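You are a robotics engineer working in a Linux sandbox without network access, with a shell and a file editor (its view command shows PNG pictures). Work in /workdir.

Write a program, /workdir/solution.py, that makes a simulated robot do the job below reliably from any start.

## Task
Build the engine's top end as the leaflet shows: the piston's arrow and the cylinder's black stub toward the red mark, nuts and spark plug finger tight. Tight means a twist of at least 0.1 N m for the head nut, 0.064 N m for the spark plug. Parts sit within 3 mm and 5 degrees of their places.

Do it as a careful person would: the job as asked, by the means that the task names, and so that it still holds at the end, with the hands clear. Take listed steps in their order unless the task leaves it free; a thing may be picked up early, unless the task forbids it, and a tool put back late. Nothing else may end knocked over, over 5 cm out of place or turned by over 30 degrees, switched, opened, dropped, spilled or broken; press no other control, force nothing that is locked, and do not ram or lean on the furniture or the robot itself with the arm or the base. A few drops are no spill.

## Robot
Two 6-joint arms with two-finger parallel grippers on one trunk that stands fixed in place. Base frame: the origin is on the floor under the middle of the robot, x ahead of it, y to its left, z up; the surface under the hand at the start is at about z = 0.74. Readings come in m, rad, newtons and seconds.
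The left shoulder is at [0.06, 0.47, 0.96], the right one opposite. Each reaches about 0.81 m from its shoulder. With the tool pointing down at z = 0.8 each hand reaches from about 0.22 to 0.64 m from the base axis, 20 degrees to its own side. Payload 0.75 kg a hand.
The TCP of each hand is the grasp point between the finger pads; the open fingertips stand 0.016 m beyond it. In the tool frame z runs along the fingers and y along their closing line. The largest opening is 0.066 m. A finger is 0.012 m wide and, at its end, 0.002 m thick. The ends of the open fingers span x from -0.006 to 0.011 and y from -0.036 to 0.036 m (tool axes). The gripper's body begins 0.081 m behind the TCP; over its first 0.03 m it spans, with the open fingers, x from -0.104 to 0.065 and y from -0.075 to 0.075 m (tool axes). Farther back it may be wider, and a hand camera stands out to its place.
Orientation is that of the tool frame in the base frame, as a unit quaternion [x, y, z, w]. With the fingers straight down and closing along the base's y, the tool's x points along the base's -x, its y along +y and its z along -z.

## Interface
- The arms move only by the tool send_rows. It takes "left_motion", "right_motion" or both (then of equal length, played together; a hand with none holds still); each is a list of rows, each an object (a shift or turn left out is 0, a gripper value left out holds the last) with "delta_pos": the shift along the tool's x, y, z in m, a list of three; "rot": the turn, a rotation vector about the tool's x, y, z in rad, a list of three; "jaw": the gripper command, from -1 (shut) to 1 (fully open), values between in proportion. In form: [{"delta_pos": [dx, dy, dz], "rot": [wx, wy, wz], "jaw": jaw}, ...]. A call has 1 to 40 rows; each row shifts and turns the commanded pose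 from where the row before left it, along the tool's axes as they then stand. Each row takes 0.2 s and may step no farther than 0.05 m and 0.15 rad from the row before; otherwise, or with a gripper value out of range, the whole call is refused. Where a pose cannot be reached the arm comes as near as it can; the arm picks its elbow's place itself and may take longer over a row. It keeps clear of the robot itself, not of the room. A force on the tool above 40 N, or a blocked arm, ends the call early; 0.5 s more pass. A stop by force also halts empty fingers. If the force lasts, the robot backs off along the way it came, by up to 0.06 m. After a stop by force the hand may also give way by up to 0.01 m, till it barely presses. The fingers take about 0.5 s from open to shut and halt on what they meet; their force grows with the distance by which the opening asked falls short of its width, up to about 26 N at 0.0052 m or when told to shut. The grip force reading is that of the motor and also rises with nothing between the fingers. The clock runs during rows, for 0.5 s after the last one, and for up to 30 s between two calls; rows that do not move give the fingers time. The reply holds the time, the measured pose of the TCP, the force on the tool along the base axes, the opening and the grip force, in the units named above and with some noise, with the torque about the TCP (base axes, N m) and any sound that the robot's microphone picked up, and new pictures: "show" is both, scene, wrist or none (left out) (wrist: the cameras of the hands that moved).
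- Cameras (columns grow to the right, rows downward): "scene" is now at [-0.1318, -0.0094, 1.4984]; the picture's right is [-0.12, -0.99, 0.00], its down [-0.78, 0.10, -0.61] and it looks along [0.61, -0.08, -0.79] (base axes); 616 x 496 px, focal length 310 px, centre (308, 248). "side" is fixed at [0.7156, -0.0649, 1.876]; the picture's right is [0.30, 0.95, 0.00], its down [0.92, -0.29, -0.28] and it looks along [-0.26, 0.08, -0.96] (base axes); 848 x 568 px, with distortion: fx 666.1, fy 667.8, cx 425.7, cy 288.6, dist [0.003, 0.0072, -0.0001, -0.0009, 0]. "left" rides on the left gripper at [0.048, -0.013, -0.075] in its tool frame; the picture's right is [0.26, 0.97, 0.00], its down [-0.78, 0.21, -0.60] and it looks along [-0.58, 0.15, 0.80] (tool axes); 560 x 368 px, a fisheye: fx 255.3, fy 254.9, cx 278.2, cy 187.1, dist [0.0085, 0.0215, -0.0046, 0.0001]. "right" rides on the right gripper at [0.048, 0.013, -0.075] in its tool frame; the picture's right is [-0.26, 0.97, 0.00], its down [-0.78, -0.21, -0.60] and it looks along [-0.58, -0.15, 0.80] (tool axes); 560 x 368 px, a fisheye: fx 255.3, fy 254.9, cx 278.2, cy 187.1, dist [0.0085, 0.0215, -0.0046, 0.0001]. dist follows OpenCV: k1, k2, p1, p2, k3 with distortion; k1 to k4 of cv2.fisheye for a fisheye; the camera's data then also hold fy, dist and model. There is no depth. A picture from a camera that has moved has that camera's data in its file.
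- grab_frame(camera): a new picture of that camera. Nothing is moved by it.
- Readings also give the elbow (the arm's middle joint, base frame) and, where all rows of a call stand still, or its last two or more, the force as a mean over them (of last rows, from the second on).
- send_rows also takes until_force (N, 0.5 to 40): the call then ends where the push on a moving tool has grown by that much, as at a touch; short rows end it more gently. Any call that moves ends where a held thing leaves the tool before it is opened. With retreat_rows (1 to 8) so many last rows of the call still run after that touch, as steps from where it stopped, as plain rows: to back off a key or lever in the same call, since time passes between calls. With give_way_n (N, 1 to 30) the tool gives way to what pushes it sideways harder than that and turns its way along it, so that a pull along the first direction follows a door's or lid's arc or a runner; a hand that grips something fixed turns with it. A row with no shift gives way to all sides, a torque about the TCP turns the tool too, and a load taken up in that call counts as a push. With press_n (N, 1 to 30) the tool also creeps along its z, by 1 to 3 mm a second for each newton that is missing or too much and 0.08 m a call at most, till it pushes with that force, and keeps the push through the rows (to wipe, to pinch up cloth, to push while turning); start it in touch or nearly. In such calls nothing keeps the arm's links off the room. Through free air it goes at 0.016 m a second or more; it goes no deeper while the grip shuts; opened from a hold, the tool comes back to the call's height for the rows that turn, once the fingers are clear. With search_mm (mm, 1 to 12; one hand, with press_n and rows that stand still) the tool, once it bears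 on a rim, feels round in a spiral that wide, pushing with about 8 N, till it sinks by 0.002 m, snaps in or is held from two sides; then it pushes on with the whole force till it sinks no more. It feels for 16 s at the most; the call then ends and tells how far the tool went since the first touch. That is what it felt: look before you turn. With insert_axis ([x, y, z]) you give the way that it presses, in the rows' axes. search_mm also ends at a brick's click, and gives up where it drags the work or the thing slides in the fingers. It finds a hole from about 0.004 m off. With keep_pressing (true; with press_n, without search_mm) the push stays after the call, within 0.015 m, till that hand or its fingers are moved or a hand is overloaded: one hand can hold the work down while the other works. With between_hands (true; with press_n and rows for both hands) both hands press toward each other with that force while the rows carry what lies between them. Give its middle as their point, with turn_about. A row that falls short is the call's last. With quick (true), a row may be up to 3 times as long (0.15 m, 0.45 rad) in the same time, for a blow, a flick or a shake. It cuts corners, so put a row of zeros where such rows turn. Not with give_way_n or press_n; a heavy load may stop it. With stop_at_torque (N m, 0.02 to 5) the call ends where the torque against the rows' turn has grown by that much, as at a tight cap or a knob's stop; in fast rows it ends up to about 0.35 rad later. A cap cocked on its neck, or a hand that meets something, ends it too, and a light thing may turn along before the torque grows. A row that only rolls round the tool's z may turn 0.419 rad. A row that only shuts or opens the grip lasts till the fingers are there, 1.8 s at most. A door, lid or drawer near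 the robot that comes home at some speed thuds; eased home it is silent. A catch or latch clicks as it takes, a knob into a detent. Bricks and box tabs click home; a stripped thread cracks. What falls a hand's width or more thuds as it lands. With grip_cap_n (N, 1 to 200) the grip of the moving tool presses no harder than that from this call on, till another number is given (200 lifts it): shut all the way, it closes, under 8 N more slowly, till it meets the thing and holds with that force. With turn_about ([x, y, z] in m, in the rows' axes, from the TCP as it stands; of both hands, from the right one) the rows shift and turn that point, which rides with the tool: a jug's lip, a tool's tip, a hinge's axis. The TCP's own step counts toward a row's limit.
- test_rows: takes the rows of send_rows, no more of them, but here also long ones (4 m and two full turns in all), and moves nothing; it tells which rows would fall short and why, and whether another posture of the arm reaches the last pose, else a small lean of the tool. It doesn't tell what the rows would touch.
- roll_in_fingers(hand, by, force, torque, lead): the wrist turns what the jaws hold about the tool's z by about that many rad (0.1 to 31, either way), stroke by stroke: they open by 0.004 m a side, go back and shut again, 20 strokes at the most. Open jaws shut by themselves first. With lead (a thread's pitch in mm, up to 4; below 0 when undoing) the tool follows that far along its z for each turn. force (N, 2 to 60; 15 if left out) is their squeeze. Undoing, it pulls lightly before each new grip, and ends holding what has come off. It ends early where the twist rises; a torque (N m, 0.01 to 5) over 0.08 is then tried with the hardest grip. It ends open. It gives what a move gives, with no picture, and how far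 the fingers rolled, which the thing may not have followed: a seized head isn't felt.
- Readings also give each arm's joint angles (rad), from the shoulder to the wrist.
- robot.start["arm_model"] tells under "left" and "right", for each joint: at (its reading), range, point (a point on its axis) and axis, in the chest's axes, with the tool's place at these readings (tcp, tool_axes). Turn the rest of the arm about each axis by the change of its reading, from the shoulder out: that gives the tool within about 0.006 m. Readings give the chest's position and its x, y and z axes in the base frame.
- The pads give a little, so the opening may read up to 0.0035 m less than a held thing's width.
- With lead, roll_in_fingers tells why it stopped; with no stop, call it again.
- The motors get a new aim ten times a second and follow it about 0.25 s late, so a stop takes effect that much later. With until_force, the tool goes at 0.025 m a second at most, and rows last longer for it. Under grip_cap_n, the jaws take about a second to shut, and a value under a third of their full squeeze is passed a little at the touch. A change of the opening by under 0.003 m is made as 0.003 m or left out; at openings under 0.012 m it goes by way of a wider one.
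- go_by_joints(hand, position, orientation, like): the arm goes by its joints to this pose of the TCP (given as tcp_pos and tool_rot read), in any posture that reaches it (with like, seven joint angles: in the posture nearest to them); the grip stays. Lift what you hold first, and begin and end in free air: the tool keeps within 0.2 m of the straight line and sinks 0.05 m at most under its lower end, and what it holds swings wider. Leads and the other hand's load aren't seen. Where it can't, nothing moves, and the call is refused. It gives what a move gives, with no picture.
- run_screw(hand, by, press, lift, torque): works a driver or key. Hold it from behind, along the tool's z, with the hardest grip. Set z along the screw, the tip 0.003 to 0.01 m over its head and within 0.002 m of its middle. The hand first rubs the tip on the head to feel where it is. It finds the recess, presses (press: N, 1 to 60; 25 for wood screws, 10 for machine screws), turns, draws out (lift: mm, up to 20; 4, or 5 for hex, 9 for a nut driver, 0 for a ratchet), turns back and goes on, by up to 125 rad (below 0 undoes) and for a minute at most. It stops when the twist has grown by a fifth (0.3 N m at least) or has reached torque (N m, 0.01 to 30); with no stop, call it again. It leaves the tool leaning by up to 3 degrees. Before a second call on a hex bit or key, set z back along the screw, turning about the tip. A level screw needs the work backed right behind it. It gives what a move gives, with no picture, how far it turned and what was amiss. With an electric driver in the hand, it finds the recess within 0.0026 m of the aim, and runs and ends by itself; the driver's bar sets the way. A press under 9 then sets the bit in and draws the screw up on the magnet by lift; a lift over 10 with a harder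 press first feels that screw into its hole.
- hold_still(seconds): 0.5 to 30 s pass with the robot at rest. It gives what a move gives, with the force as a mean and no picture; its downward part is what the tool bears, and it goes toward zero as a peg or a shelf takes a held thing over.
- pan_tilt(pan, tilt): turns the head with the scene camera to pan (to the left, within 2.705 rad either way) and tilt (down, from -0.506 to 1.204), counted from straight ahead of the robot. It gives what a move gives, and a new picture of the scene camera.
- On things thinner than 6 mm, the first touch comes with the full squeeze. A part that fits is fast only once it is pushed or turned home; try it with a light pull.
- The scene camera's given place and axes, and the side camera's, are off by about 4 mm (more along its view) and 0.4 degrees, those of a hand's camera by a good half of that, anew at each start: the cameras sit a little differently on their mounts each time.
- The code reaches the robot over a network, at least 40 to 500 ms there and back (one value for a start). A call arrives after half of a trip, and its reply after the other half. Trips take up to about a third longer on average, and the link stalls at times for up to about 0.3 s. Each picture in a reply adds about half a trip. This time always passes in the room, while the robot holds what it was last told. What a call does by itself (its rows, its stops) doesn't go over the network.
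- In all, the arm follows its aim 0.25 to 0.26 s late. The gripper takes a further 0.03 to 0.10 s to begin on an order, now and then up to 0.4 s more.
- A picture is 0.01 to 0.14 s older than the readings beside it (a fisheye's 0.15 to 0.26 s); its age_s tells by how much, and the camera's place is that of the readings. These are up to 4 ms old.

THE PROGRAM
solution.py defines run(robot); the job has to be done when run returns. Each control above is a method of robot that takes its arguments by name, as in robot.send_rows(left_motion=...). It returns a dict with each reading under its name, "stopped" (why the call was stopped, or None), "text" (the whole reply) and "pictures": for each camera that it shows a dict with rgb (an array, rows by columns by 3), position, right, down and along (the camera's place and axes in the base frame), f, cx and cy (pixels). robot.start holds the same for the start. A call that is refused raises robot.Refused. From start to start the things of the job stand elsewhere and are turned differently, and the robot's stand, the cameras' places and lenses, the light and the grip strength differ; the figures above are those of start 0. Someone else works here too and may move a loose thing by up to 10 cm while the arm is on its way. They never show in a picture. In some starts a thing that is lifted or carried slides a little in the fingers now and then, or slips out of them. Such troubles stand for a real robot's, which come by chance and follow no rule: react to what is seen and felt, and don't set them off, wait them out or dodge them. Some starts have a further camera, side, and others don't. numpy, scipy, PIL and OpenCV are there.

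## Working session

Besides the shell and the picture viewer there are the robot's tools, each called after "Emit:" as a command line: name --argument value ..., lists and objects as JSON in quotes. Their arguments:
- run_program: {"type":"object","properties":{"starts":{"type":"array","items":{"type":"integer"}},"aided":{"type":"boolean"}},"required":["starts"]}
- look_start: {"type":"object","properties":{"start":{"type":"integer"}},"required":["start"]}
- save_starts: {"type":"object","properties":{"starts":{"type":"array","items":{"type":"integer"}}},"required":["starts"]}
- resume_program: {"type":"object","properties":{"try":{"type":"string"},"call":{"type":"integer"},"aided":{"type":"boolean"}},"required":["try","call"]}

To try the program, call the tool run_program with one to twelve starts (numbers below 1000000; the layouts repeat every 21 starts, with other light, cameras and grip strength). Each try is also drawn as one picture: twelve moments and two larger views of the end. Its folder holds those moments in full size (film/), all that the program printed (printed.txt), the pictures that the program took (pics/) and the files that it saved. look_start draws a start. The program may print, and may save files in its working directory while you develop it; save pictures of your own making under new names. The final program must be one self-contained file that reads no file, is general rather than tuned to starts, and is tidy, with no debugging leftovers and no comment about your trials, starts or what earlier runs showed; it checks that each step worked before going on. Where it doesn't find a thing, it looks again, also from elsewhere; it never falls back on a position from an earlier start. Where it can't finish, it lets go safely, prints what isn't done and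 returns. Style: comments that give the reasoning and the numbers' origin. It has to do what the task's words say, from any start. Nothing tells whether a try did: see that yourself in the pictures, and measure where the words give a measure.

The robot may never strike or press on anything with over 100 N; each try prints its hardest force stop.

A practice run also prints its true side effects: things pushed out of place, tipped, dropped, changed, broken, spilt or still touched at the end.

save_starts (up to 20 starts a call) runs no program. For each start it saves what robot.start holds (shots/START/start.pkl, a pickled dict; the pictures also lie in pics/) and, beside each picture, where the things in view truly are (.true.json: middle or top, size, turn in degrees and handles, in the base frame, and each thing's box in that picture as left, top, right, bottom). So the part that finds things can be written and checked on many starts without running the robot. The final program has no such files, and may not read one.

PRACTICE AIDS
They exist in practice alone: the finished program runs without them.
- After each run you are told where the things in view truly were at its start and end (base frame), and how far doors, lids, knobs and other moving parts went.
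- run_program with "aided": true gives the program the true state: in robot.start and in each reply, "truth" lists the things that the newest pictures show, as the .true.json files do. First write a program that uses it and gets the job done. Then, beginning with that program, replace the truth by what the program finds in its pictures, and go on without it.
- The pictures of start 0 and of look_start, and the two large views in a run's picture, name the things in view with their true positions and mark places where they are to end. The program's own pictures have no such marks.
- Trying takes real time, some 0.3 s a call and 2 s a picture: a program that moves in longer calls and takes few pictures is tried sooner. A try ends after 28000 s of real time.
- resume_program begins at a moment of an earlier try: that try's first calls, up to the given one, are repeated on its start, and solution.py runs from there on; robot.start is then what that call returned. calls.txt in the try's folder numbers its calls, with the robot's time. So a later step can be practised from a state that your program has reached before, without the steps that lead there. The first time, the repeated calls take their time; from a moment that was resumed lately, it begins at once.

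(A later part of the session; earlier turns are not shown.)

```bash
cd /workdir; cat src/m_handle.py
```

```text
# ----------------------------------------------------------------------------------------------
# Handling: choosing a grip, taking, putting down and handing over.  A grip is named by its number
# in the part's kind, and each way of doing something has a cost, infinite if it can't be done.
# ----------------------------------------------------------------------------------------------

APPROACH = pose(-np.outer([0, 0.012, 0.028, 0.05], Z))      # a grip, and the hand's way to it
# How well a part's place in the fingers is known, in the tool's axes at the fingertips.  The pads
# centre and align it; if it slides, it shifts along them and swings about their closing line.
GRIP_DOUBT = doubt(np.array([0.9, 0.4, 0.9]), np.array([1.0, 1.2, 1.0]))
SLIDE_DOUBT = doubt(np.array([4, 0.4, 4]), np.array([2, 12, 2]))
SPIN_DOUBT = doubt(0, np.array([1, 1, 12]))        # the head may turn about the round boss it is held by
RELEASE = 0.005         # the fingers open by so much to let go
PAD_GIVE = 0.8 * MM     # by so much the opening reads less than the width of what is held
GASKETS = (BASE_GASKET, HEAD_GASKET)
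GASKET_FACE = np.array([(x, y, SHEET) for x in range(-35, 36, 5) for y in range(-25, 26, 5)
                        if np.hypot(x, y) > 21 and np.hypot(abs(x) - 26, abs(y) - 20.5) > 6]) * MM


def posture_costs(arm, poses, opening, obstacles, load=None, needed=-2 * MM, weight=0.0):
    """The cost of each row of tool poses (many rows, a few poses each); infinite if one of them is
    out of reach or too near to something.  As a last resort a finger may brush by."""
    q = joints_for(arm.side, poses)
    costs = arm.strain(q, weight).max(1)
    costs[np.abs(np.diff(q, axis=1)).max((1, 2), initial=0) > 0.9] = np.inf
    opening = np.broadcast_to(opening, len(poses))
    for k in range(poses.shape[1]):
        ok = np.flatnonzero(np.isfinite(costs))
        if len(ok):
            gap = clearance(arm.side, q[ok, k], opening[ok], obstacles, load, 0.008)
            costs[ok] += np.where(gap < needed, np.inf, (1 - gap / 0.008) ** 2 + np.maximum(1 - gap / 0.0015, 0) ** 2)
    return costs


def resting(shape, spot, turns):
    """Poses of a shape that lies on the table with its middle over a spot."""
    poses = pose(spot, turns) @ pose(-shape.middle * [1, 1, 0])
    poses[:, :2, 3] += spot[:2] - carry(poses, shape.middle[None])[:, 0, :2]
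    return shifted(poses, np.outer(TABLE - carry(poses, shape.corners)[..., 2].min(1), Z))


class Plan:
    """To take a part with an arm and a grip, and to put it down at `place`, if there is one."""

    def __init__(self, cost=np.inf, arm=None, grip=None, place=None):
        self.cost, self.arm, self.grip, self.place = cost, arm, grip, place

    def __lt__(self, other):
        return self.cost < other.cost


class Handler(Finder):
    def pick_costs(self, arm, part, T, grips=slice(None), obstacles=None):
        """Of taking a part that lies at T with each of these grips."""
        if obstacles is None:
            obstacles = self.obstacles(arm, [part], other_arm=False)
        kind = part.kind
        tool = T @ kind.grips[grips]
        poses = np.concatenate([tool[:, None] @ APPROACH, shifted(tool, 0.025 * Z)[:, None]], 1)
        costs = posture_costs(arm, poses, kind.openings[grips], obstacles + [(kind.walls, T)], weight=kind.weight)
        ok = np.isfinite(costs)
        costs[ok] += 0.5 * posture_costs(arm, poses[ok, :1], kind.widths[grips][ok], obstacles)
        return costs + kind.costs[grips]

    def reach_for(self, arm, part, k):
        """Brings the open fingers round a part, looking at it anew on the way in, and shuts them."""
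        kind, grip = part.kind, part.kind.grips[k]
        self.jaw(arm, kind.openings[k])
        self.travel(arm, joints_for(arm.side, part.T @ grip @ APPROACH[-1]))
        toward, arm.way_out = (part.T @ grip)[:3, 2], part.T @ grip @ APPROACH[-1]
        for back, within in ((0.04, 4 * MM), (0.016, 1 * MM)):
            self.settle(arm, part.T @ grip @ pose(-back * Z), toward, within, tries=3)
            if not self.track(*self.shoot(arm), part, 0.36).good and part.parent is None:
                part.trust = 1
                raise Trouble("the %s isn't where it was" % kind.name)
        if norm(change_between(part.T @ grip @ pose(-back * Z), arm.T)[:2]) > 2 * MM:
            self.settle(arm, part.T @ grip @ pose(-back * Z), toward, 1 * MM, tries=3)
        if kind.costs[k] < PINCH:
            self.settle(arm, part.T @ grip, toward, 0.9 * MM, tries=3)
        else:
            self.settle(arm, part.T @ grip @ pose(-0.006 * Z), toward, 0.9 * MM, tries=3)
            self.slide(arm, part.T @ grip @ pose(0.001 * Z), 3 * toward)
        off = mmdeg(change_between(part.T @ grip, arm.T))  #D
        self.jaw(arm, 0, kind.squeeze)
        self.send({arm: [{}] * 2})
        note('grip', kind.name, arm.side, grip_name(grip), 'width', arm.opening, 'off', off, mmdeg(change_between(part.T @ grip, arm.T)), truth_off(self, part))  #D
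        if not -0.0045 < arm.opening - kind.widths[k] < 0.003:
            self.jaw(arm, kind.openings[k])
            raise Trouble('the fingers missed the %s' % kind.name)
        pad = pose(TIP)
        off = change_between(grip @ pad, inv(part.T) @ arm.T @ pad) * [1, 0, 1, 0, 1, 0]
        arm.held, arm.grasp, arm.width = part, pad @ inv(nudged(grip @ pad, off)), kind.widths[k]
        part.set(arm.grasp, doubt_at(GRIP_DOUBT, pose(-TIP) @ arm.grasp), arm)

    def take(self, arm, part, k):
        """Lifts a part straight up, and off the studs if it is on them; a stretched arm lifts a
        heavy one by its shoulder alone."""
        self.park(self.other(arm))
        rise = max(0.02, (STUD_TOP + 8) * MM - part.local[2, 3]) if part.parent is self.engine else 0.02
        self.reach_for(arm, part, k)
        if arm.q[2] < STRETCHED and arm.weight > 1 and rise == 0.02:
            arm.way_out = None
            return self.send({arm: arm.rows_along([arm.meant - np.eye(6)[1] * 0.07], 2 * GENTLE)})
        lifted = shifted(arm.T, rise * Z)
        arm.way_out = shifted(lifted, 0.012 * Z) @ pose(-0.025 * Z)
        self.slide(arm, lifted, pace=2 * GENTLE)
        self.back_off(arm)

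    def back_off(self, arm):
        goal, arm.way_out = arm.way_out, None
        if goal is not None:
            self.slide(arm, goal, pace=2.5 * GENTLE)

    def let_go(self, arm, T, cov, parent=None):
        """Opens the fingers on a part that now has the pose T, and backs away from it."""
        part, arm.held = arm.held, None
        self.relax(arm)
        self.jaw(arm, arm.width + RELEASE, part.kind.squeeze)
        part.set(T, cov, parent)
        arm.way_out = arm.T @ APPROACH[-1]
        self.back_off(arm)

    def check_hold(self, arm, views):
        """Finds the held part in the fingers anew: as it was gripped, unless it has clearly slid."""
        part, narrowest = arm.held, arm.held.kind.widths.min()
        if part.kind is NUT and narrowest < arm.width and arm.opening + PAD_GIVE < (arm.width + narrowest) / 2:
            # Held over its corners, the hexagon has rolled onto its flats.
            arm.grasp, arm.width = arm.grasp @ pose(R=rz(30 * DEG)), narrowest

        def suppose(cov, order):
            part.set(arm.grasp, cov, arm)
            for view in order:
                self.track(view, part, 0.33)

        def support(guess):
            """How well one and the same pose fits all pictures; glare may mislead in one."""
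            with self.belief.supposing():
                suppose(*guess)
                fits = [self.measure(view, part) for view in views]
                shift = norm(carry(part.local @ inv(arm.grasp), TIP) - TIP)
            score = np.average([fit.score for fit in fits], weights=[min(fit.count, 60) + 1 for fit in fits])
            return score * (shift < min(0.45 * arm.width, 0.01))       # any farther, and it would be out

        firm, *loose = (doubt_at(cov, pose(-TIP) @ arm.grasp) for cov in (GRIP_DOUBT, SLIDE_DOUBT))
        if part.kind is HEAD and arm.width == narrowest:
            loose.append(firm + SPIN_DOUBT)
        guesses = [(firm, views)] + [(cov, order) for cov in loose for order in (views, views[::-1])[:len(views)]]
        DEV['quiet'] = True  #D
        scores = np.array([support(guess) for guess in guesses])
        DEV['quiet'] = False  #D
        slid = scores.max() > max(scores[0] + 0.12, 0.45)
        suppose(*guesses[scores.argmax() * slid])
        note('  hold', scores, 'SLID' * int(slid), mmdeg(change_between(arm.grasp, part.local)))  #D
        if slid:
            arm.grasp = part.local

    def hand_over(self, part, goal_costs):
        """From the left hand to the right, in the air before the engine; each holds one end."""
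        left, right, kind = self.left, self.right, part.kind
        self.check_hold(left, self.shoot(left))
        places = np.array([pose((x, y, z), rz(a * DEG)) for x in (0.3, 0.36) for y in (-0.04, 0.04)
                           for z in (0.91, 0.98) for a in (-115, -90, -65, 65, 90, 115)])
        tools = places @ inv(part.local)
        room = self.obstacles(left, other_arm=False)
        costs = posture_costs(left, tools[:, None], left.opening, room, carry(part.local, kind.skin), 0.007)
        costs += 60 * (FAR - clearance('left', joints_for('left', tools), left.opening, room))
        wanted, plan = cheapest(goal_costs, 200), Plan()
        for k in cheapest(costs, 8):
            obstacles = room + left.body(joints_for('left', tools[k]))
            total = costs[k] + goal_costs[wanted] + self.pick_costs(right, part, places[k], wanted, obstacles)
            plan = min(plan, Plan(total.min(), right, wanted[total.argmin()], tools[k]))
        note('hand over', plan.cost)  #D
        if np.isinf(plan.cost):
            self.put_away(left)
            raise Trouble('no way to hand over the %s' % kind.name)
        self.park(right)
        self.travel(left, joints_for('left', plan.place))
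        self.check_hold(left, self.shoot(left))
        self.reach_for(right, part, plan.grip)
        left.held, left.way_out, right.way_out = None, left.T @ pose(-0.06 * Z), None
        self.jaw(left, FULL_OPENING)
        self.back_off(left)

    def free_spots(self, part, arms, shunned=None):
        """Places on the bare table to put a part down on, the best first."""
        radius = np.hypot(*(part.shape.corners - part.shape.middle)[:, :2].T).max()
        radius = part.shape.radius if part.kind is PLUG else radius
        spots = np.array([(x, y, TABLE) for x in np.arange(self.bounds[0, 0] + max(radius, 0.04), 0.62, 0.02)
                          for y in np.arange(-0.5, self.bounds[1, 1] - radius, 0.02)])
        gaps = np.min([shape.distance(carry(inv(T), spots + 0.004 * Z), 0.12)
                       for shape, T in self.obstacles(self.right, [part], other_arm=False)], axis=0) - radius
        if shunned is not None:
            gaps = np.minimum(gaps, np.linalg.norm(spots - shunned.middle, axis=1) - 0.13)
        reach = [np.linalg.norm(spots[:, :2] - SHOULDER[a.side][:2], axis=1) for a in arms]
        costs = sum((np.abs(r - 0.42) / 0.15) ** 2 for r in reach) - np.minimum(gaps, 0.05) / 0.025
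        chosen = []
        for k in np.argsort(costs):
            if gaps[k] > 0.003 and len(chosen) < 8 and all(norm(spots[k] - s) > 0.035 for s in chosen):
                chosen.append(spots[k])
        return chosen

    def ledges(self, gasket):
        """Free places where the fingers can get past a gasket's edges: on a pair of blocks, or
        jutting out over the edge of a board."""
        places = [pose(np.r_[GASKET_REST, BOARD + 12] * MM)]
        places += [pose(R=rz(a * DEG)) @ pose(np.array([half - 8, y, BOARD]) * MM)
                   for a, half in ((0, 115), (90, 105), (180, 115), (270, 105)) for y in range(-70, 71, 35)]
        places = np.array([board.T @ T for board in self.boards if board.trust for T in places])
        face = carry(places, GASKET_FACE * [1.2, 1.2, 1]).reshape(-1, 3)
        gaps = np.min([t.shape.distance(carry(inv(t.T), face), 0.004) for t in self.things
                       if t is not gasket and t not in self.boards], axis=0)
        gaps = np.min([gaps] + [4 * b.shape.distance(carry(inv(b.T), face), 0.004) for b in self.boards], axis=0)
        return np.vstack(places[gaps.reshape(len(places), -1).min(1) > 0.003, None] @ gasket.kind.turns)

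    def places(self, part, arms, shunned):
        """Groups of poses that a loose part may be moved to, the best first."""
        if part.kind in GASKETS:
            return [self.ledges(part)]
        # The plug can't stand.  What lies on its side may have to be turned round first, and what
        # stands on its head is righted by way of its side.
        up = part.T[:3, 2]
        lies = [] if part.kind is PLUG else [np.eye(3)]
        if up[2] < -0.7:
            lies = rx(np.pi / 2) @ spun(45, 180 if part.kind is PISTON else 45)
        elif up[2] < 0.7:
            lies += [swing(up, unit(up * [1, 1, 0])) @ part.T[:3, :3]]
        turns = np.vstack([spun(15) @ R for R in lies])
        return [resting(part.shape, spot, turns) for spot in self.free_spots(part, arms, shunned)]

    def relay(self, arm, part, costs, taker, goal_costs, shunned=None):
        """The best plan to move a part so that the hand `taker` can then take it as the goal asks."""
        plan, few, wanted = Plan(), cheapest(costs, 100), cheapest(goal_costs, 100)
        for rank, group in enumerate(self.places(part, (arm, taker), shunned) if len(few) else ()):
            if plan.cost < 2.5 + 0.6 * rank:
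                break
            for T in group:
                after = (self.pick_costs(taker, part, T, wanted) + goal_costs[wanted]).min() + 0.2 * rank
                if after + costs.min() < plan.cost:
                    total = after + costs[few] + self.pick_costs(arm, part, T, few)
                    plan = min(plan, Plan(total.min(), arm, few[total.argmin()], T))
        return plan

    def put(self, arm, T):
        """Sets the held part down."""
        part = arm.held
        self.travel(arm, joints_for(arm.side, shifted(T, 0.035 * Z) @ inv(part.local)))
        self.check_hold(arm, self.shoot(arm))
        self.settle(arm, shifted(T, 0.016 * Z) @ inv(part.local), -Z, 2 * MM, tries=3)
        self.slide(arm, shifted(T, -0.003 * Z) @ inv(part.local))
        note('put at', mmdeg(change_between(T, part.T)))  #D
        self.let_go(arm, T, doubt(np.array([3, 3, 1]), np.array([1, 1, 4])))

    def put_away(self, arm, anywhere=False):
        """Puts the held part down where it can be taken again; it stays in the hand if there is
        no such place."""
        part = arm.held
        if part.kind in GASKETS and not anywhere:
            places = self.ledges(part)
        else:
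            turns = np.vstack(part.kind.rests[:, None, :3, :3] @ part.kind.turns[:6, :3, :3])
            turns = np.vstack([turns, spun(6)]) if part.kind is not PLUG else turns
            places = np.vstack([resting(part.shape, spot, turns) for spot in self.free_spots(part, [arm])[:4]])
        tools = (places @ inv(part.local))[:, None]
        costs = posture_costs(arm, np.concatenate([tools @ APPROACH, shifted(tools, 0.035 * Z)], 1), arm.width + RELEASE,
                              self.obstacles(arm, other_arm=False)) + 3 * (1 - places[:, 2, 2])
        if np.isfinite(costs.min()):
            self.park(self.other(arm))
            self.put(arm, places[costs.argmin()])

    def plan(self, part, taker, goal_costs, enough):
        """How to get a part toward the hand `taker`: at once, or by way of the table or the other hand."""
        kind, helper = part.kind, self.other(taker)
        costs = {arm: self.pick_costs(arm, part, part.T) for arm in self.arms}
        direct = costs[taker] + goal_costs
        plan = Plan(direct.min(), taker, direct.argmin())
        if kind in GASKETS:
            if plan.cost > 12:
                # To be handed over, it is held by one end, with the hand leaning 43 degrees out.
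                at, lean = kind.grips[:, 0, :] @ np.r_[TIP, 1], -kind.grips[:, 0, 2]
                ends = costs[helper] + np.where((at * lean > 0) & (np.abs(at) > 0.6 * np.abs(at).max()),
                                                8 * (np.abs(lean) - 0.68) ** 2, 100)
                plan = min(plan, Plan(ends.min(), helper, ends.argmin()))
            if plan.cost > PINCH:
                # It is moved to a ledge first, if need be to one that only the helper reaches.
                moved = min(self.relay(taker, part, costs[taker], taker, goal_costs),
                            self.relay(helper, part, costs[helper], taker, goal_costs),
                            self.relay(helper, part, costs[helper] + 8, helper, kind.costs))
                plan = moved if moved.cost < plan.cost + PINCH else plan
        elif plan.cost > enough:
            moved = min(self.relay(arm, part, costs[arm], taker, goal_costs) for arm in self.arms)
            for arm in self.arms:
                # What can only be taken badly may have to be brought near first, for a better grip.
                if 3 < costs[arm].min() < min(plan, moved).cost - goal_costs.min() - 6:
                    moved = min(moved, self.relay(arm, part, costs[arm] + goal_costs.min() + 4, arm, kind.costs))
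            plan = moved if moved.cost + 1 < plan.cost else plan
        note('plan', kind.name, 'direct', direct.min(), goal_costs.min(), [round(float(c.min()), 1) for c in costs.values()], '->', plan.cost, plan.arm and plan.arm.side, plan.place is not None and (plan.place[:3, 3], round(heading(plan.place[:3, 0]) / DEG)), truth_off(self, part))  #D
        return plan

    def make_room(self, part, taker, goal_costs):
        """Moves a loose neighbour that is in the way of every grip; tells whether there was one."""
        for other in sorted(self.loose, key=lambda other: norm(other.middle - part.middle)):
            if other is not part and other.kind not in GASKETS and norm(other.middle - part.middle) < 0.16:
                other.trust = 0
                helps = np.isfinite(self.plan(part, taker, goal_costs, 10).cost)
                other.trust = 1
                if helps:
                    self.locate(other)
                    plan = min(self.relay(arm, other, self.pick_costs(arm, other, other.T), self.right,
                                          other.kind.costs, shunned=part) for arm in self.arms)
                    if np.isfinite(plan.cost):
                        self.take(plan.arm, other, plan.grip)
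                        self.put(plan.arm, plan.place)
                        return True
        return False

    def fetch(self, part, taker, goal_costs):
        """Gets a part into the hand `taker` with a grip that suits the goal."""
        if np.isinf(goal_costs).all():
            raise Trouble('no grip brings the %s to its place' % part.kind.name)
        for arm in self.arms:
            if arm.held is part and part.kind in GASKETS and arm is self.left:
                return self.hand_over(part, goal_costs)
            if arm.held is not None:
                self.put_away(arm)
            if arm.held is not None:
                raise Trouble('no place to put the %s down' % arm.held.kind.name)
        enough = goal_costs.min() + 3
        for _ in range(5):
            if part.parent is None:
                self.locate(part)
            plan = self.plan(part, taker, goal_costs, enough)
            if np.isinf(plan.cost):
                if self.make_room(part, taker, goal_costs):
                    continue
                raise Trouble('no grip on the %s' % part.kind.name)
            self.take(plan.arm, part, plan.grip)
            if plan.place is None:
                return plan.arm is taker or self.hand_over(part, goal_costs)
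            self.put(plan.arm, plan.place)
            enough = plan.cost + 3
        raise Trouble('the %s never lies right' % part.kind.name)
```

```bash
cd /workdir; sed -n 1,290p src/p_job.py
```

```text
# ----------------------------------------------------------------------------------------------
# Assembling.  Seats and targets are poses of a part in the engine's frame.
# ----------------------------------------------------------------------------------------------

PISTON_RADIUS = 17.7 * MM
# Where a part catches on a rim, it is tried so far to each side (mm) of where it seems to belong.
SEARCH = [(0, 0), (0, 0), (0, 0.9), (0, -0.9), (0.9, 0), (-0.9, 0)]
SEATED_DOUBT = doubt(np.array([1, 1, 3]), np.array([4, 4, 2]))


class Assembler(Handler):
    def goal_costs(self, arm, part, seats, way_in):
        """For each seat and grip: the cost of bringing a part there along the vector `way_in`, and
        of letting go of it.  Of a part that is held, only that grip counts."""
        held = arm.held is part
        tools = self.engine.T @ seats[:, None] @ (inv(part.local)[None] if held else part.kind.grips)
        tools, back = tools.reshape(-1, 1, 4, 4), -self.engine.T[:3, :3] @ way_in
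        widths = np.tile([arm.width] if held else part.kind.widths, len(seats))
        obstacles = self.obstacles(arm, [part], other_arm=False)
        # The gaps come out too small beside edges, so a grip that is already made gets some grace.
        needed = -2.5 * MM if held else 0.5 * MM
        costs = posture_costs(arm, shifted(tools, np.outer([1, 0.6, 0.3, 0], back)), widths, obstacles,
                              needed=needed, weight=part.kind.weight)
        costs += 0.5 * posture_costs(arm, tools @ APPROACH, widths + RELEASE, obstacles, needed=needed - 2 * MM)
        return costs.reshape(len(seats), -1)

    def bring(self, arm, part, seats, way_in, sights, then=()):
        """Fetches a part and holds it before the best of its seats, which it returns.  The other
        hand's camera is set to watch the points `sights` of the engine."""
        if arm.held is not part:
            self.fetch(part, arm, self.goal_costs(arm, part, seats, way_in).min(0) + part.kind.costs)
        self.check_hold(arm, self.shoot(arm))
        costs = self.goal_costs(arm, part, seats, way_in)[:, 0]
        note('bring', part.kind.name, costs.min())  #D
        if np.isinf(costs.min()):
            self.put_away(arm)
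            raise Trouble("the %s can't reach its place as it is held" % part.kind.name)
        seat = seats[costs.argmin()]
        goal = joints_for(arm.side, self.holding_at(arm, shifted(seat, -way_in)))
        if self.gaps(arm, goal[None])[0] < 0.015:
            self.park(self.other(arm))
        self.travel(arm, goal)
        tool = self.holding_at(arm, seat)
        way = [shifted(tool, -share * self.engine.T[:3, :3] @ way_in) for share in (0.6, 0)]
        self.watch(arm, sights, way + [tool @ APPROACH[-1]] + [self.holding_at(arm, seat @ T) for T in then])
        views = self.look_at_work(arm)
        self.check_hold(arm, views)
        self.check_facing(part, views)
        arm.way_out = self.holding_at(arm, shifted(seat, -way_in))
        return seat

    def watch(self, arm, sights, poses):
        """Sets the other hand to look at these points of the engine, out of the way of the poses
        that the working hand is to go through."""
        helper = self.other(arm)
        busy = [body for q in joints_for(arm.side, np.array(poses)) for body in arm.body(q)]
        self.open_hand(helper)
        cost, q = self.vantage(helper, carry(self.engine.T, sights), 0.15, 25 * DEG, avoid=busy)
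        if np.isinf(cost):
            return self.park(helper)        # the working hand's own camera will do
        self.travel(helper, q)

    def look_at_work(self, arm):
        views = self.shoot(arm, self.other(arm))
        for view in views:
            self.track(view, self.engine, 0.38)
        self.track(views[1], arm, 0.55)
        return views

    def sighted(self, view, part):
        """Measures a part on the engine.  A gasket has the outline of what it lies on, so if it is
        in doubt its colour must be there too; the pin's few edges are spoilt by glare."""
        if part.kind in GASKETS and part.trust < SURE:
            self.arrange(view, [part])
            face = carry(inv(view.T) @ part.T, GASKET_FACE)
            face = view.pixel(face[view.sees(face, 1 * MM)])
            tint = Tints(view, self.bounds, self.engine.T).maps[part.kind.colour].astype(np.float32)
            note('  colour', view.pic.get('name'), len(face), len(face) and sample(tint, face).mean())  #D
            if len(face) < 20 or sample(tint, face).mean() < 0.3:
                return False
        return self.track(view, part, 0.33 if part.kind is PIN else 0.4).good

    def examine(self, arm, part):
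        """The pictures in which a part on the engine is seen, from other places if need be."""
        views = [view for view in self.look_at_work(arm) if self.sighted(view, part)]
        rays = []
        for slope in (35, 15, 55):
            if views:
                break
            self.park(self.other(arm))
            self.open_hand(arm)
            view = self.look_from(arm, carry(part.T, part.kind.skin), 0.115 + part.shape.radius, slope, rays)
            if view:
                rays.append(view.camera.T[:3, 2])
                self.track(view, self.engine, 0.38)
                views = [view] * self.sighted(view, part)
        return views

    def check_facing(self, part, views):
        """Up here the stub and the arrow show clearly; if one points the other way, so it is noted."""
        if part.kind in EVIDENCE:  #D
            note('facing check', [self.facing(view, part) for view in views])  #D
        if part.kind in EVIDENCE and sum(self.facing(view, part) for view in views) < -0.4:
            part.local = part.local @ HALF_TURN
            if part.parent in self.arms:
                part.parent.grasp = part.parent.grasp @ HALF_TURN
            raise Trouble('the %s is the wrong way round' % part.kind.name)

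    def confirm(self, arm, part, seat, shift, angle):
        """Makes sure that a part that was let go is within this shift and angle of its seat."""
        views = self.examine(arm, part)
        if not views:
            part.set(part.T, LYING_DOUBT)
            part.trust = 0
            raise Trouble("the %s isn't to be seen on the engine" % part.kind.name)
        self.check_facing(part, views)
        off = apart(part, self.engine.T @ seat, part.kind.turns)
        note('placed', mmdeg(change_between(seat, part.local)), truth_off(self, part))  #D
        if off[0] > shift or off[1] > angle:
            raise Trouble('the %s is %.1f mm and %.0f degrees off its seat'
                          % (part.kind.name, off[0] / MM, off[1] / DEG))

    def fell_into_place(self, arm, part, seat):
        """Whether a part that was lost over the engine has come to rest on its seat."""
        lost, place = part.T, carry(inv(self.engine.T), part.middle)
        if part.trust or norm(place[:2]) > 0.06 or place[2] < DECK * MM:
            return False
        seat = inv(self.engine.T) @ nearest(self.engine.T @ seat @ part.kind.turns, lost)
        part.set(seat, SEATED_DOUBT, self.engine)
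        part.trust = 1
        part.trust = SURE if self.examine(arm, part) else 0
        if not part.trust:
            part.set(lost, LYING_DOUBT)
        return part.trust > 0

    def holding_at(self, arm, target):
        """The tool's pose that puts the held part at a target."""
        return self.engine.T @ target @ inv(arm.held.local)

    def short_of(self, part, target):
        """The shift that would still take a part to a target."""
        return target[:3, 3] - (inv(self.engine.T) @ part.T)[:3, 3]

    def align(self, arm, target, toward, point=np.zeros(3)):
        """Holds the part at a target in free air, once the pictures agree that it is there."""
        part = arm.held
        for _ in range(4):
            self.settle(arm, self.holding_at(arm, target), self.engine.T[:3, :3] @ toward,
                        point=carry(part.local, point), tries=4)
            self.check_hold(arm, self.look_at_work(arm))
            miss = carry(target, point) - carry(inv(self.engine.T) @ part.T, point)
            note('align', mmdeg(change_between(self.engine.T @ target, part.T)), truth_off(self, part))  #D
            if norm(miss - 0.6 * toward * (miss @ toward)) < 0.8 * MM:
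                return

    def enter(self, arm, entry, toward, depth, point=np.zeros(3)):
        """Takes the held part past the pose `entry`, where it meets its guides, and `depth` in."""
        part, side = arm.held, np.cross(Y if toward[2] else Z, toward)
        for a, b in SEARCH:
            target = shifted(entry, (a * side + b * np.cross(toward, side)) * MM)
            self.align(arm, shifted(target, -0.004 * toward), toward, point)
            self.slide(arm, self.holding_at(arm, shifted(target, depth * toward)))
            short = self.short_of(part, shifted(target, depth * toward)) @ toward
            if short < 0.45 * depth:
                # The readings alone can't tell entering from sliding in the fingers.
                self.check_hold(arm, self.look_at_work(arm))
                short = self.short_of(part, shifted(target, depth * toward)) @ toward
            note('enter', part.kind.name, (a, b), 'short', short / MM, mmdeg(change_between(self.engine.T @ entry, part.T)), truth_off(self, part))  #D
            if short < 0.45 * depth:
                return
            self.slide(arm, shifted(arm.T, self.engine.T[:3, :3] @ toward * -0.008))
        raise Trouble("the %s doesn't go in" % part.kind.name)

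    def advance(self, arm, target, toward):
        """Takes the held part on along its guides; if it sticks it is pressed harder, and then
        tried a little to each side."""
        part, ahead, side = arm.held, self.engine.T[:3, :3] @ toward, np.cross(Y if toward[2] else Z, toward)
        for force, (a, b) in zip((0, 0, 3, 6, 4, 4, 4, 4), SEARCH[:2] + SEARCH):
            aside = (a * side + b * np.cross(toward, side)) * MM
            while True:
                before = self.short_of(part, target) @ toward
                step = min(before, 0.02)
                self.slide(arm, self.holding_at(arm, shifted(target, aside + (step - before) * toward)), force * ahead)
                short = self.short_of(part, target) @ toward
                note('advance F', force, a, b, mmdeg(change_between(self.engine.T @ target, part.T)))  #D
                if short < 1.2 * MM or before - short < 0.4 * step:
                    break
            if short < 1.2 * MM or force:
                self.check_hold(arm, self.look_at_work(arm))
                if self.short_of(part, target) @ toward < 2.3 * MM:
                    return
            if force > 3:
                self.slide(arm, shifted(arm.T, -0.004 * ahead))
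        raise Trouble('the %s sticks on its way in' % part.kind.name)

    def stack(self, part, seat_mm, entry_mm, drop_mm):
        """Puts a part on from above: it meets its guides at the height `entry_mm`, and is let go
        `drop_mm` over its seat."""
        arm, seat, rise = self.right, pose(seat_mm * MM * Z), (STUD_TOP + 12 - seat_mm - drop_mm) * MM
        if not self.fell_into_place(arm, part, seat):
            sights = np.array([(*stud, z) for stud in STUDS for z in (entry_mm - 10, entry_mm)]) * MM
            low = self.bring(arm, part, shifted(seat, drop_mm * MM * Z) @ part.kind.turns, -rise * Z, sights)
            seat = shifted(low, -drop_mm * MM * Z)
            self.settle(arm, arm.way_out, -Z, 2 * MM, tries=3)
            self.enter(arm, shifted(seat, (entry_mm - seat_mm) * MM * Z), -Z, 0.008)
            self.advance(arm, low, -Z)
            note('sunk', mmdeg(change_between(self.engine.T @ seat, part.T)), truth_off(self, part))  #D
            self.let_go(arm, seat, SEATED_DOUBT, self.engine)
        # A gasket may hang on the studs; the next part takes it down.
        self.confirm(arm, part, seat, *((0.012, 15 * DEG) if part.kind in GASKETS else (2.8 * MM, 4.5 * DEG)))

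    def fit_pin(self, pin, piston):
        """From the robot's side: as far as the fingers can follow it, then on with their tips."""
        arm = self.left
        toward = Y * np.sign(self.engine.T[0, 1])
        home = pose(EYE * MM * Z, rz(np.pi / 2))
        started = shifted(home, -0.0175 * toward)
        if pin.parent is not self.engine and not self.fell_into_place(arm, pin, started):
            sights = np.array([(x, -20 * toward[1], EYE + z) for x in (-5, 5) for z in (-5, 5)]) * MM
            low = self.bring(arm, pin, started @ PIN.turns, 0.032 * toward, sights)
            for view in self.look_at_work(arm):
                self.track(view, piston)
            hole = carry(piston.local, PIN_HOLE * MM * Z - PISTON_RADIUS * toward)
            note('hole', hole / MM, mmdeg(change_between(pose((0, 0, (EYE - PIN_HOLE) * MM)), piston.local)))  #D
            self.enter(arm, pose(hole - 0.016 * toward, low[:3, :3]), toward, 0.007, 0.016 * toward @ low[:3, :3])
            self.advance(arm, low, toward)
            note('pin in', mmdeg(change_between(self.engine.T @ low, pin.T)), truth_off(self, pin), truth_off(self, piston))  #D
            self.let_go(arm, low, doubt(1.5, 2), self.engine)
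            self.confirm(arm, pin, low, 0.008, 12 * DEG)
        self.push_pin(arm, pin, toward)
        pin.set(home, doubt(1, 1), self.engine)
        # A pin that had missed the rod's eye would have lifted the piston out of this pose.
        piston.loosen(doubt(0.7, 1))
        seen = self.examine(arm, piston)
        note('pushed', truth_off(self, pin), truth_off(self, piston))  #D
        if not seen:
            raise Trouble("the piston isn't to be seen on its rod")

    def push_pin(self, arm, pin, toward):
        """Pushes with a corner of the shut fingers, which follows the pin into the piston's hole."""
        ahead = self.engine.T[:3, :3] @ toward
        end = pin.T[:3, 3] - 0.016 * ahead
        last = carry(self.engine.T, EYE * MM * Z - 0.016 * toward)
        R = np.array([swing(X, ahead) @ rx(roll * DEG) @ ry(-pitch * DEG) @ rz(flip) @ DOWN
                      for roll in range(-90, 91, 15) for pitch in (40, 50, 60) for flip in (0, np.pi)])
        corners = np.insert(FINGER[:2], 1, 0, axis=1) * MM
        corner = corners[np.argmax(corners @ (ahead @ R).T, axis=0)]
        tools = pose(-np.einsum('nij,nj->ni', R, corner), R)
        poses = np.stack([shifted(tools, p) for p in (end - 0.025 * ahead, end, last - 0.005 * ahead)], 1)
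        costs = posture_costs(arm, poses, 0.0, self.obstacles(arm, [pin]), needed=1 * MM)
        k = np.argmin(costs + 0.5 * np.linalg.norm(joints_for(arm.side, poses[:, 0]) - arm.true_q, axis=1))
        if np.isinf(costs[k]):
            self.park(self.other(arm))
            raise Trouble("the fingers can't get at the pin")
        self.jaw(arm, 0)
        self.travel(arm, joints_for(arm.side, poses[k, 0]))
        arm.way_out = poses[k, 0]
        for back in (0.015, 0.005):
            self.settle(arm, shifted(tools[k], end - back * ahead), ahead, point=corner[k])
            for view in self.look_at_work(arm):
                self.track(view, pin)
            end = pin.T[:3, 3] - 0.016 * ahead
        for force in (0, 3, 6, 10):
            self.slide(arm, shifted(tools[k], last), force * ahead)
            short = (last - carry(arm.T, corner[k])) @ ahead
            note('push', force, (last - carry(arm.T, corner[k])) / MM)  #D
            if short < 0.8 * MM:
                break
        self.back_off(arm)
        # The pin is 3.4 mm shorter than the piston is wide, and has to end within it.
        if short > 1.5 * MM:
            pin.set(shifted(pose(EYE * MM * Z, rz(np.pi / 2)), -short * toward), doubt(2, 1), self.engine)
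            raise Trouble("the pin doesn't go home")


# ----------------------------------------------------------------------------------------------
# Threads.  So far from its shoulder the hand can't stand upright, so it leans and swings round
# the thread's axis, stroke by stroke.
# ----------------------------------------------------------------------------------------------

HEADINGS = -np.arange(0, 360, 10) * DEG     # clockwise, as the threads run
PITCH = 1.25 * MM
SWING_ROOM = 0.009      # the fingers stand so much wider than the flats while they swing back
# When the part is tight, its corners force the fingers apart; against their full squeeze that
# takes about 0.3 N m, well over what is asked and no more than fingers can do.
CAM = 0.7 * MM


def arc(first, last, step=7.5 * DEG):
```

```bash
cd /workdir; sed -n 291,520p src/p_job.py; cat dev/harness.py
```

```text
    return np.linspace(first, last, max(round(abs(first - last) / step), 1) + 1)[1:]


class Screwer(Assembler):
    def stroke_costs(self, arm, part, places, grips, widths):
        """For strokes of a sixth and of a third of a turn, each first heading and each grip: the
        cost of turning a part at these places."""
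        tools = np.stack([self.engine.T @ T @ pose(R=rz(HEADINGS))[:, None] @ grips for T in places], 2)
        costs = posture_costs(arm, tools.reshape(-1, len(places), 4, 4), np.tile(widths + SWING_ROOM, len(HEADINGS)),
                              self.obstacles(arm, [part], other_arm=False), needed=-1 * MM)
        costs = costs.reshape(len(HEADINGS), -1)
        q = joints_for(arm.side, tools[:, :, 0])
        costs[np.abs(np.roll(q, -1, 0) - q).max(2) > 0.6] = np.inf
        return np.array([np.max([np.roll(costs, -k, 0) for k in range(steps + 1)], axis=0) + extra
                         for steps, extra in ((6, 1.5), (12, 0.0))])

    def swing_rows(self, arm, tools, pace):
        return arm.rows_along(joints_for(arm.side, np.array(tools)), pace)

    def start_thread(self, arm, part, top):
        """Sets a part on its thread and gives it a first turn; a light pull shows if it has taken."""
        kind = part.kind
        if arm.held is not part:
            self.fetch(part, arm, self.stroke_costs(arm, part, [top], kind.grips, kind.widths).min((0, 1)) + kind.costs)
        self.check_hold(arm, self.shoot(arm))
        costs = self.stroke_costs(arm, part, [top], inv(part.local)[None], np.array([arm.width]))
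        if np.isinf(costs.min()):
            self.put_away(arm)
            raise Trouble("the %s can't be turned as it is held" % kind.name)
        long, k, _ = np.unravel_index(costs.argmin(), costs.shape)
        note('first stroke', costs.min(), long, HEADINGS[k] / DEG)  #D
        entry, turns = top @ pose(R=rz(HEADINGS[k])), pose(R=rz(arc(0, -60 * DEG * (1 + long))))
        sights = top[:3, 3] + np.outer([-0.003, 0.003, 0.012], Z) + 0.012 * Y
        self.bring(arm, part, entry[None], -0.025 * Z, sights, turns[3::4])
        for a, b in SEARCH:
            target = shifted(entry, np.array([a, b, 0]) * MM)
            self.align(arm, shifted(target, 0.004 * Z), -Z)
            low = shifted(target, -0.005 * Z)
            self.slide(arm, self.holding_at(arm, low))
            note('set on', mmdeg(change_between(self.engine.T @ entry, part.T)))  #D
            self.send({arm: self.swing_rows(arm, self.holding_at(arm, low @ turns), 0.6) + [{}]})
            note('turned', mmdeg(change_between(self.engine.T @ entry, part.T)), arm.opening)  #D
            self.slide(arm, self.holding_at(arm, shifted(entry, 0.005 * Z) @ turns[-1]))
            self.check_hold(arm, self.look_at_work(arm))
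            note('pulled', mmdeg(change_between(self.engine.T @ entry, part.T)), truth_off(self, part), arm.opening)  #D
            seen = inv(self.engine.T) @ part.T
            if seen[2, 3] < top[2, 3] + 1 * MM and norm((seen - top)[:2, 3]) < 2.5 * MM:
                return self.let_go(arm, pose(np.r_[top[:2, 3], seen[2, 3]], rz(heading(seen[:3, 0]))),
                                   doubt(np.array([0.4, 0.4, 1]), np.array([0.5, 0.5, 3])), self.engine)
            self.slide(arm, shifted(arm.T, 0.004 * Z))
            self.send({arm: self.swing_rows(arm, self.holding_at(arm, shifted(entry, 0.009 * Z) @ turns[::-1]), 0.6)})
        self.back_off(arm)
        self.put_away(arm)
        raise Trouble("the %s's thread doesn't take" % kind.name)

    def run_down(self, arm, part, seat, height):
        """Turns a part down its thread by its flats, at this height on it, until it is tight."""
        kind, width = part.kind, part.kind.widths[0]
        options = np.array([g[0] for g in grips([(0, 0, height)], [0], PITCHES, 2, 0)])
        costs = self.stroke_costs(arm, part, [pose(part.local[:3, 3]), seat], options, np.full(len(options), width))
        if np.isinf(costs.min()):
            raise Trouble('no room to turn the %s' % kind.name)
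        long, k, g = np.unravel_index(costs.argmin(), costs.shape)
        note('strokes', costs.min(), long, HEADINGS[k] / DEG, grip_name(options[g]))  #D
        first, last = HEADINGS[k], HEADINGS[k] - (1 + long) * 60 * DEG

        def tool(angle, down=0.0):
            return self.engine.T @ pose(np.r_[seat[:2, 3], part.local[2, 3] - down], rz(angle)) @ options[g]

        def flats_at():
            return first + 12 * DEG - (first + 12 * DEG - heading(part.local[:3, 0])) % (60 * DEG)

        start, poses = flats_at(), np.array([tool(a) for a in np.linspace(first, last, 5)])
        self.jaw(arm, width + SWING_ROOM)
        if self.gaps(arm, joints_for(arm.side, poses @ APPROACH[-1])).min() < 0.015:
            self.park(self.other(arm))
        self.travel(arm, joints_for(arm.side, tool(start) @ APPROACH[-1]))
        self.watch(arm, part.local[:3, 3] + np.outer([0, 0.006, 0.012], Z) + 0.012 * Y, poses)
        arm.way_out = arm.T
        self.settle(arm, tool(start) @ APPROACH[1], tool(start)[:3, 2], 1 * MM)
        for view in self.look_at_work(arm):
            self.track(view, part)
        self.settle(arm, tool(start), tool(start)[:3, 2], 1 * MM, tries=3)
        free, cammed = [], 0
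        for stroke in range(60):
            # Near the seat the opening is read every 15 degrees, before a corner can get through.
            left = part.local[2, 3] - seat[2, 3]
            rows, at, twists, least, forced = [{'jaw': -1.0}], start, [], np.inf, False
            log = []  #D
            for stop in arc(start, last, 15 * DEG) if left < 1.8 * MM or cammed else [last]:
                rows += self.swing_rows(arm, [tool(a, 0.5 * MM) for a in arc(at, stop)], 1.0)
                ended = self.send({arm: rows}, grip_cap_n=200)
                rows, at, least = [], stop, min(least, arm.opening)
                twists.append(arm.torque @ arm.T[:3, 2] / arm.T[2, 2])
                log.append('%.1f/%.2f' % (arm.opening / MM, twists[-1]))  #D
                astray = norm(change_between(tool(at), arm.T)[:2]) > 4 * MM
                forced = not ended or astray or arm.opening > min(least, width - PAD_GIVE + 0.3 * MM) + CAM
                if forced:
                    break
            if least < width - 0.004:
                self.jaw(arm, width + SWING_ROOM)
                part.set(shifted(part.T, -part.local[2, 3] * Z), LYING_DOUBT)
                part.trust, arm.way_out = 0, tool(at) @ APPROACH[-1]
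                raise Trouble("the %s isn't on its thread" % kind.name)
            note('stroke', stroke, ' '.join(log), 'end', mmdeg(change_between(tool(at), arm.T)), 'left %.1f' % (left / MM), 'FORCED' * int(forced), truth_off(self, part)[:34])  #D
            twist = max(twists) - np.median(free or [0])
            free += twists * (not forced)
            down = 0 if forced else (start - at) / (2 * np.pi) * PITCH
            part.local = pose(np.r_[seat[:2, 3], max(part.local[2, 3] - down, seat[2, 3] - 0.5 * MM)], rz(at))
            part.loosen(doubt(np.array([0.02, 0.02, 0.2 + forced]), np.array([0.1, 0.1, 2 + 10 * forced])))
            ajar = [{'jaw': jaw_value(width + SWING_ROOM)}]
            if forced:
                self.relax(arm)
                self.send({arm: ajar})
                arm.way_out = tool(at) @ APPROACH[-1]
                self.back_off(arm)
                for view in self.look_at_work(arm):
                    self.track(view, part)
                cammed += 1
                note('forced', twist, cammed, mmdeg(change_between(seat, part.local)), truth_off(self, part))  #D
                if part.local[2, 3] < seat[2, 3] + 2 * MM and (twist > 0.17 or cammed > 2):
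                    return
                if cammed > 4:
                    raise Trouble('the %s binds on its thread' % kind.name)
                start = flats_at()
                self.travel(arm, joints_for(arm.side, tool(start) @ APPROACH[-1]))
                arm.way_out = arm.T
                self.settle(arm, tool(start), tool(start)[:3, 2], 1 * MM, tries=3)
                continue
            start, back = first, [tool(a) for a in arc(last, first)]
            self.send({arm: ajar + self.swing_rows(arm, back[:-1], 1.0) + self.swing_rows(arm, back[-1:], 0.4) + [{}]})
            arm.aim = arm.aim - 0.5 * (arm.meant - arm.true_q)
            if stroke % 4 == 0:
                for view in self.look_at_work(arm):
                    self.track(view, part)
            if norm(change_between(tool(first), arm.T)[:3]) > 2 * MM:
                self.slide(arm, tool(first))
        raise Trouble('the %s never gets tight' % kind.name)

    def screw(self, part, at, top_mm, seat_mm, height_mm):
        # Fingers that slid off in the pull have left the part where it should be.
        started = pose(np.r_[at, top_mm - 2] * MM, rz(heading((inv(self.engine.T) @ part.T)[:3, 0])))
        if part.parent is not self.engine and not self.fell_into_place(self.right, part, started):
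            self.start_thread(self.right, part, pose(np.r_[at, top_mm] * MM))
        self.run_down(self.right, part, pose(np.r_[at, seat_mm] * MM), height_mm)


# ----------------------------------------------------------------------------------------------
# The job, in the leaflet's order.
# ----------------------------------------------------------------------------------------------

ATTEMPTS = 6
HEAD_SEAT = DECK + 2 * SHEET + 54


class Job(Screwer):
    def get_ready(self):
        self.survey()
        for arm in self.arms:
            self.calibrate(arm)
        self.search(self.parts, 16)

    def fit_nut(self, stud):
        """Goes on with the nut that is in hand or on this stud, or else takes the handiest."""
        def cost(nut):
            here = norm(carry(inv(self.engine.T), nut.middle)[:2] / MM - stud) < 15
            if nut.parent is self.engine:
                return -2 if here else np.inf
            if nut.parent is not None or here:
                return -1
            return abs(norm(nut.middle - SHOULDER['right']) - 0.45) + 0.2 * (nut.T[2, 2] < 0.8) + (not nut.trust)
        nut = min((part for part in self.parts if part.kind is NUT), key=cost)
        self.screw(nut, stud, STUD_TOP, HEAD_SEAT + HEAD_TOP, 13)

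    def steps(self):
        """The gaskets and the piston drop their last few mm, for the fingers can't follow them to
        the deck; the others are pressed home.  The nuts are tightened crosswise."""
        part = self.part
        return [
            ('finding the parts', self.get_ready),
            ('the base gasket', lambda: self.stack(part(BASE_GASKET), DECK, STUD_TOP, 8)),
            ('the piston', lambda: self.stack(part(PISTON), EYE - PIN_HOLE, EYE + 8.6, 4.5)),
            ('the wrist pin', lambda: self.fit_pin(part(PIN), part(PISTON))),
            ('the cylinder', lambda: self.stack(part(CYLINDER), DECK + SHEET, STUD_TOP, -1)),
            ('the head gasket', lambda: self.stack(part(HEAD_GASKET), HEAD_SEAT - SHEET, STUD_TOP, 8)),
            ('the head', lambda: self.stack(part(HEAD), HEAD_SEAT, STUD_TOP, -1)),
            *(('head nut %d' % (n + 1), lambda k=k: self.fit_nut(STUDS[k])) for n, k in enumerate((0, 3, 1, 2))),
            ('the spark plug', lambda: self.screw(part(PLUG), (0, 0), HEAD_SEAT + BOSS,
                                                  HEAD_SEAT + BOSS - PLUG_THREAD, 23))]

    def attempt(self, step, attempts=ATTEMPTS):
        """Tries a step until it works; each new try begins clear of the work."""
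        for _ in range(attempts):
            try:
                for arm in self.arms:
                    self.back_off(arm)
                step()
                return True
            except (Trouble, self.robot.Refused) as trouble:
                print('trouble:', trouble)
                note('TROUBLE', trouble)  #D
        return False

    def clear_off(self, arm):
        if arm.held is not None:
            self.put_away(arm)
        if arm.held is not None:
            self.put_away(arm, anywhere=True)
        self.park(arm)

    def run(self):
        steps = self.steps()
        while steps and self.attempt(steps[0][1]):
            print('done:', steps.pop(0)[0])
        for arm in self.arms:
            self.attempt(lambda: self.clear_off(arm), 3)
        if steps:
            print('not done:', ', '.join(name for name, _ in steps))


def run(robot):
    Job(robot).run()

# ---------------- dev harness ----------------
import pickle, time, traceback, base64, zlib
np.set_printoptions(linewidth=200,suppress=True,precision=3)
DEV=dict(lines=[],fits=[],calls=0,t=0,truth={},sends=[],cpu=0)
def note(*a):
    DEV['lines'].append('%4d %4.0f '%(DEV['calls'],DEV['t'])+' '.join(('%.4g'%x if isinstance(x,float) else str(x)) for x in a))
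def mmdeg(c): return '['+' '.join('%.1f'%x for x in np.r_[c[:3]*1e3,c[3:]/DEG])+']'
def grip_name(G):
    z=G[:3,2]; y=G[:3,1]; x=np.cross(y,Z)
    return 'at%s az%.0f p%.0f'%(np.round(carry(G,TIP)*1e3),heading(x)/DEG,np.arctan2(z@x,-z[2])/DEG)
NAMES={'base gasket':'green base gasket','head gasket':'copper head gasket','piston':'piston','pin':'wrist pin','cylinder':'finned cylinder','head':'cylinder head','nut':'head nut','plug':'spark plug'}
def truth_off(job,thing):
    c=[t for t in DEV['truth'].get('last',[]) if t['name']==NAMES[thing.kind.name]]
    if not c: return ''
    m=thing.middle if thing.kind is not CYLINDER else carry(thing.T,[0,0,0.027])
    t=min(c,key=lambda t:norm(t['centre']-m))
    return 'TRUE %s yaw %s/%.0f tilt %s/%.0f est-true %s'%(np.round(carry(inv(job.engine.T),t['centre'])*1e3),t['yaw'],heading(thing.T[:3,0])/DEG,t['tilt'],np.arccos(np.clip(thing.T[2,2],-1,1))/DEG,np.round((m-t['centre'])*1e3,1))
class Spy:
    def __init__(s,r): s._r=r; s.start=r.start; s.Refused=r.Refused
    def __getattr__(s,n):
        f=getattr(s._r,n)
        def g(**k):
            r=f(**k); DEV['calls']+=1; DEV['t']=r.get('t',DEV['t'])
            if r.get('truth'): DEV['truth']['last']=r['truth']
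            for c,p in r.get('pictures',{}).items(): p['name']='%03d_%s'%(DEV['calls'],c)
            if r.get('stopped'): note('STOPPED',r['stopped'][:70],r['left_contact_force'],r['right_contact_force'])
            for l in r['text'].split('\n'):
                if l and not l.startswith(('t:','left_','right_','chest','head pan','left joints','right joints','truth','taken','stops so far','stops so far','stopped in row')) and not r.get('pictures'): note('TEXT',l[:200])
            DEV['reply']={a:b for a,b in r.items() if a not in('pictures','text')}
            return r
        return g
_vi=View.__init__
def _init(s,p): _vi(s,p); s.pic=p
View.__init__=_init
def _label(f): return f.kind.name if getattr(f,'kind',None) else 'hand '+f.side if isinstance(f,Arm) else 'engine' if f.shape is ENGINE else 'leaflet' if f.shape is LEAFLET else 'board'
def _shape_key(sh):
    for k,v in globals().items():
        if v is sh: return k
        if isinstance(v,Kind) and v.shape is sh: return k+'.shape'
    return None
PICS={}
_track=Rig.track
def track(s,view,frame,*a,**k):
    if DEV.get('quiet'): return _track(s,view,frame,*a,**k)
    prior=inv(view.camera.T)@frame.T
    f=_track(s,view,frame,*a,**k); own=frame is view.camera.parent
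    name=view.pic.get('name','000')
    if name not in PICS: PICS[name]={**view.pic,'rgb':cv2.imencode('.png',view.rgb)[1]}
    hands={id(a.shape):'hand_shape(%.1f)'%(a.opening/MM) for a in s.arms}
    key=lambda sh: hands.get(id(sh)) or _shape_key(sh)
    DEV['fits'].append(dict(pic=name,what=_label(frame),shape=key(frame.shape),T=f.T,prior=prior,cov=f.cov,score=f.score,count=f.count,good=f.good,surprise=f.surprise,cam=view.camera.T,covers=[(key(sh),T) for sh,T in view.covers],truth=DEV['truth'].get('last'),held=isinstance(getattr(frame,'parent',None),Arm)))
    if not own or not f.good: note('  fit',name,_label(frame),'%.2f n%d s%.1f'%(f.score,f.count,f.surprise),'' if f.good else 'BAD',mmdeg(change_between(prior,f.T)))
    return f
Rig.track=track
_send=Rig.send
def send(s,rows,**k):
    q0={a.side:a.q for a in rows}
    try: return _send(s,rows,**k)
    finally:
        for a in rows: DEV['sends'].append(dict(call=DEV['calls'],side=a.side,q0=q0[a.side],q=a.q,aim=a.aim,lead=a.lead(a.q)+a.way*a.play(a.q),meant=a.meant-a.bias,rows=len(rows[a]),T=a.T,reply=DEV.get('reply')))
Rig.send=send
_settle=Rig.settle
def settle(s,arm,goal,toward,within=0.6*MM,point=TIP,tries=6):
    n=DEV['calls']; r=_settle(s,arm,goal,toward,within,point,tries)
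    if within<=1*MM: note('  settle',arm.side,DEV['calls']-n,'calls',r,mmdeg(np.r_[carry(arm.T,point)-carry(goal,point),turn_of(arm.T[:3,:3]@goal[:3,:3].T)]))
    return r
Rig.settle=settle
import io
def _named():
    g=globals(); d={}
    for k,v in g.items():
        if isinstance(v,(Shape,Kind,type)): d[k]=v
        if isinstance(v,Kind): d[k+'.shape']=v.shape
    return d
def snapshot(job,name):
    ids={id(v):k for k,v in _named().items()}; ids[id(job.robot)]='ROBOT'; ids.update({id(a.lens):'LENS'+a.side for a in job.arms})
    f=io.BytesIO(); p=pickle.Pickler(f); p.persistent_id=lambda o: ids.get(id(o)); p.dump(job)
    open('snap_%s_%d.b64'%(name,DEV['calls']),'w').write(base64.b64encode(zlib.compress(f.getvalue())).decode()); note('SNAP',name)
def restore(robot,text,calls):
    d={**_named(),'ROBOT':robot,'LENSleft':None,'LENSright':None}; u=pickle.Unpickler(io.BytesIO(zlib.decompress(base64.b64decode(text)))); u.persistent_load=d.get
    DEV['calls']=calls; DEV['truth']['last']=robot.start.get('truth',[]); job=u.load()
    pics=robot.send_rows(left_motion=[{}],right_motion=[{}],show='wrist')['pictures']
    for a in job.arms: a.lens=View(pics[a.side]); a.lens.blank(a.lens.covered([(hand_shape(66),inv(a.camera.local))],12))
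    return job
def dump():
    open('notes.txt','w').write('\n'.join(DEV['lines'])+'\n')
    pickle.dump(dict(fits=DEV['fits'],sends=DEV['sends'],pics=PICS,extra=DEV.get('extra')),open('dev.pkl','wb'))
def run(robot):
    t0=time.process_time()
    try: main(Spy(robot))
    except Exception:
        import sys; e=sys.exc_info(); tb="EXC %r at "%e[1]+" < ".join("%s:%d"%(f.name,f.lineno) for f in traceback.extract_tb(e[2])[::-1][:6]); note(tb); print(tb)
    finally:
        note('END cpu',time.process_time()-t0); print(DEV['lines'][-1]); dump()
```

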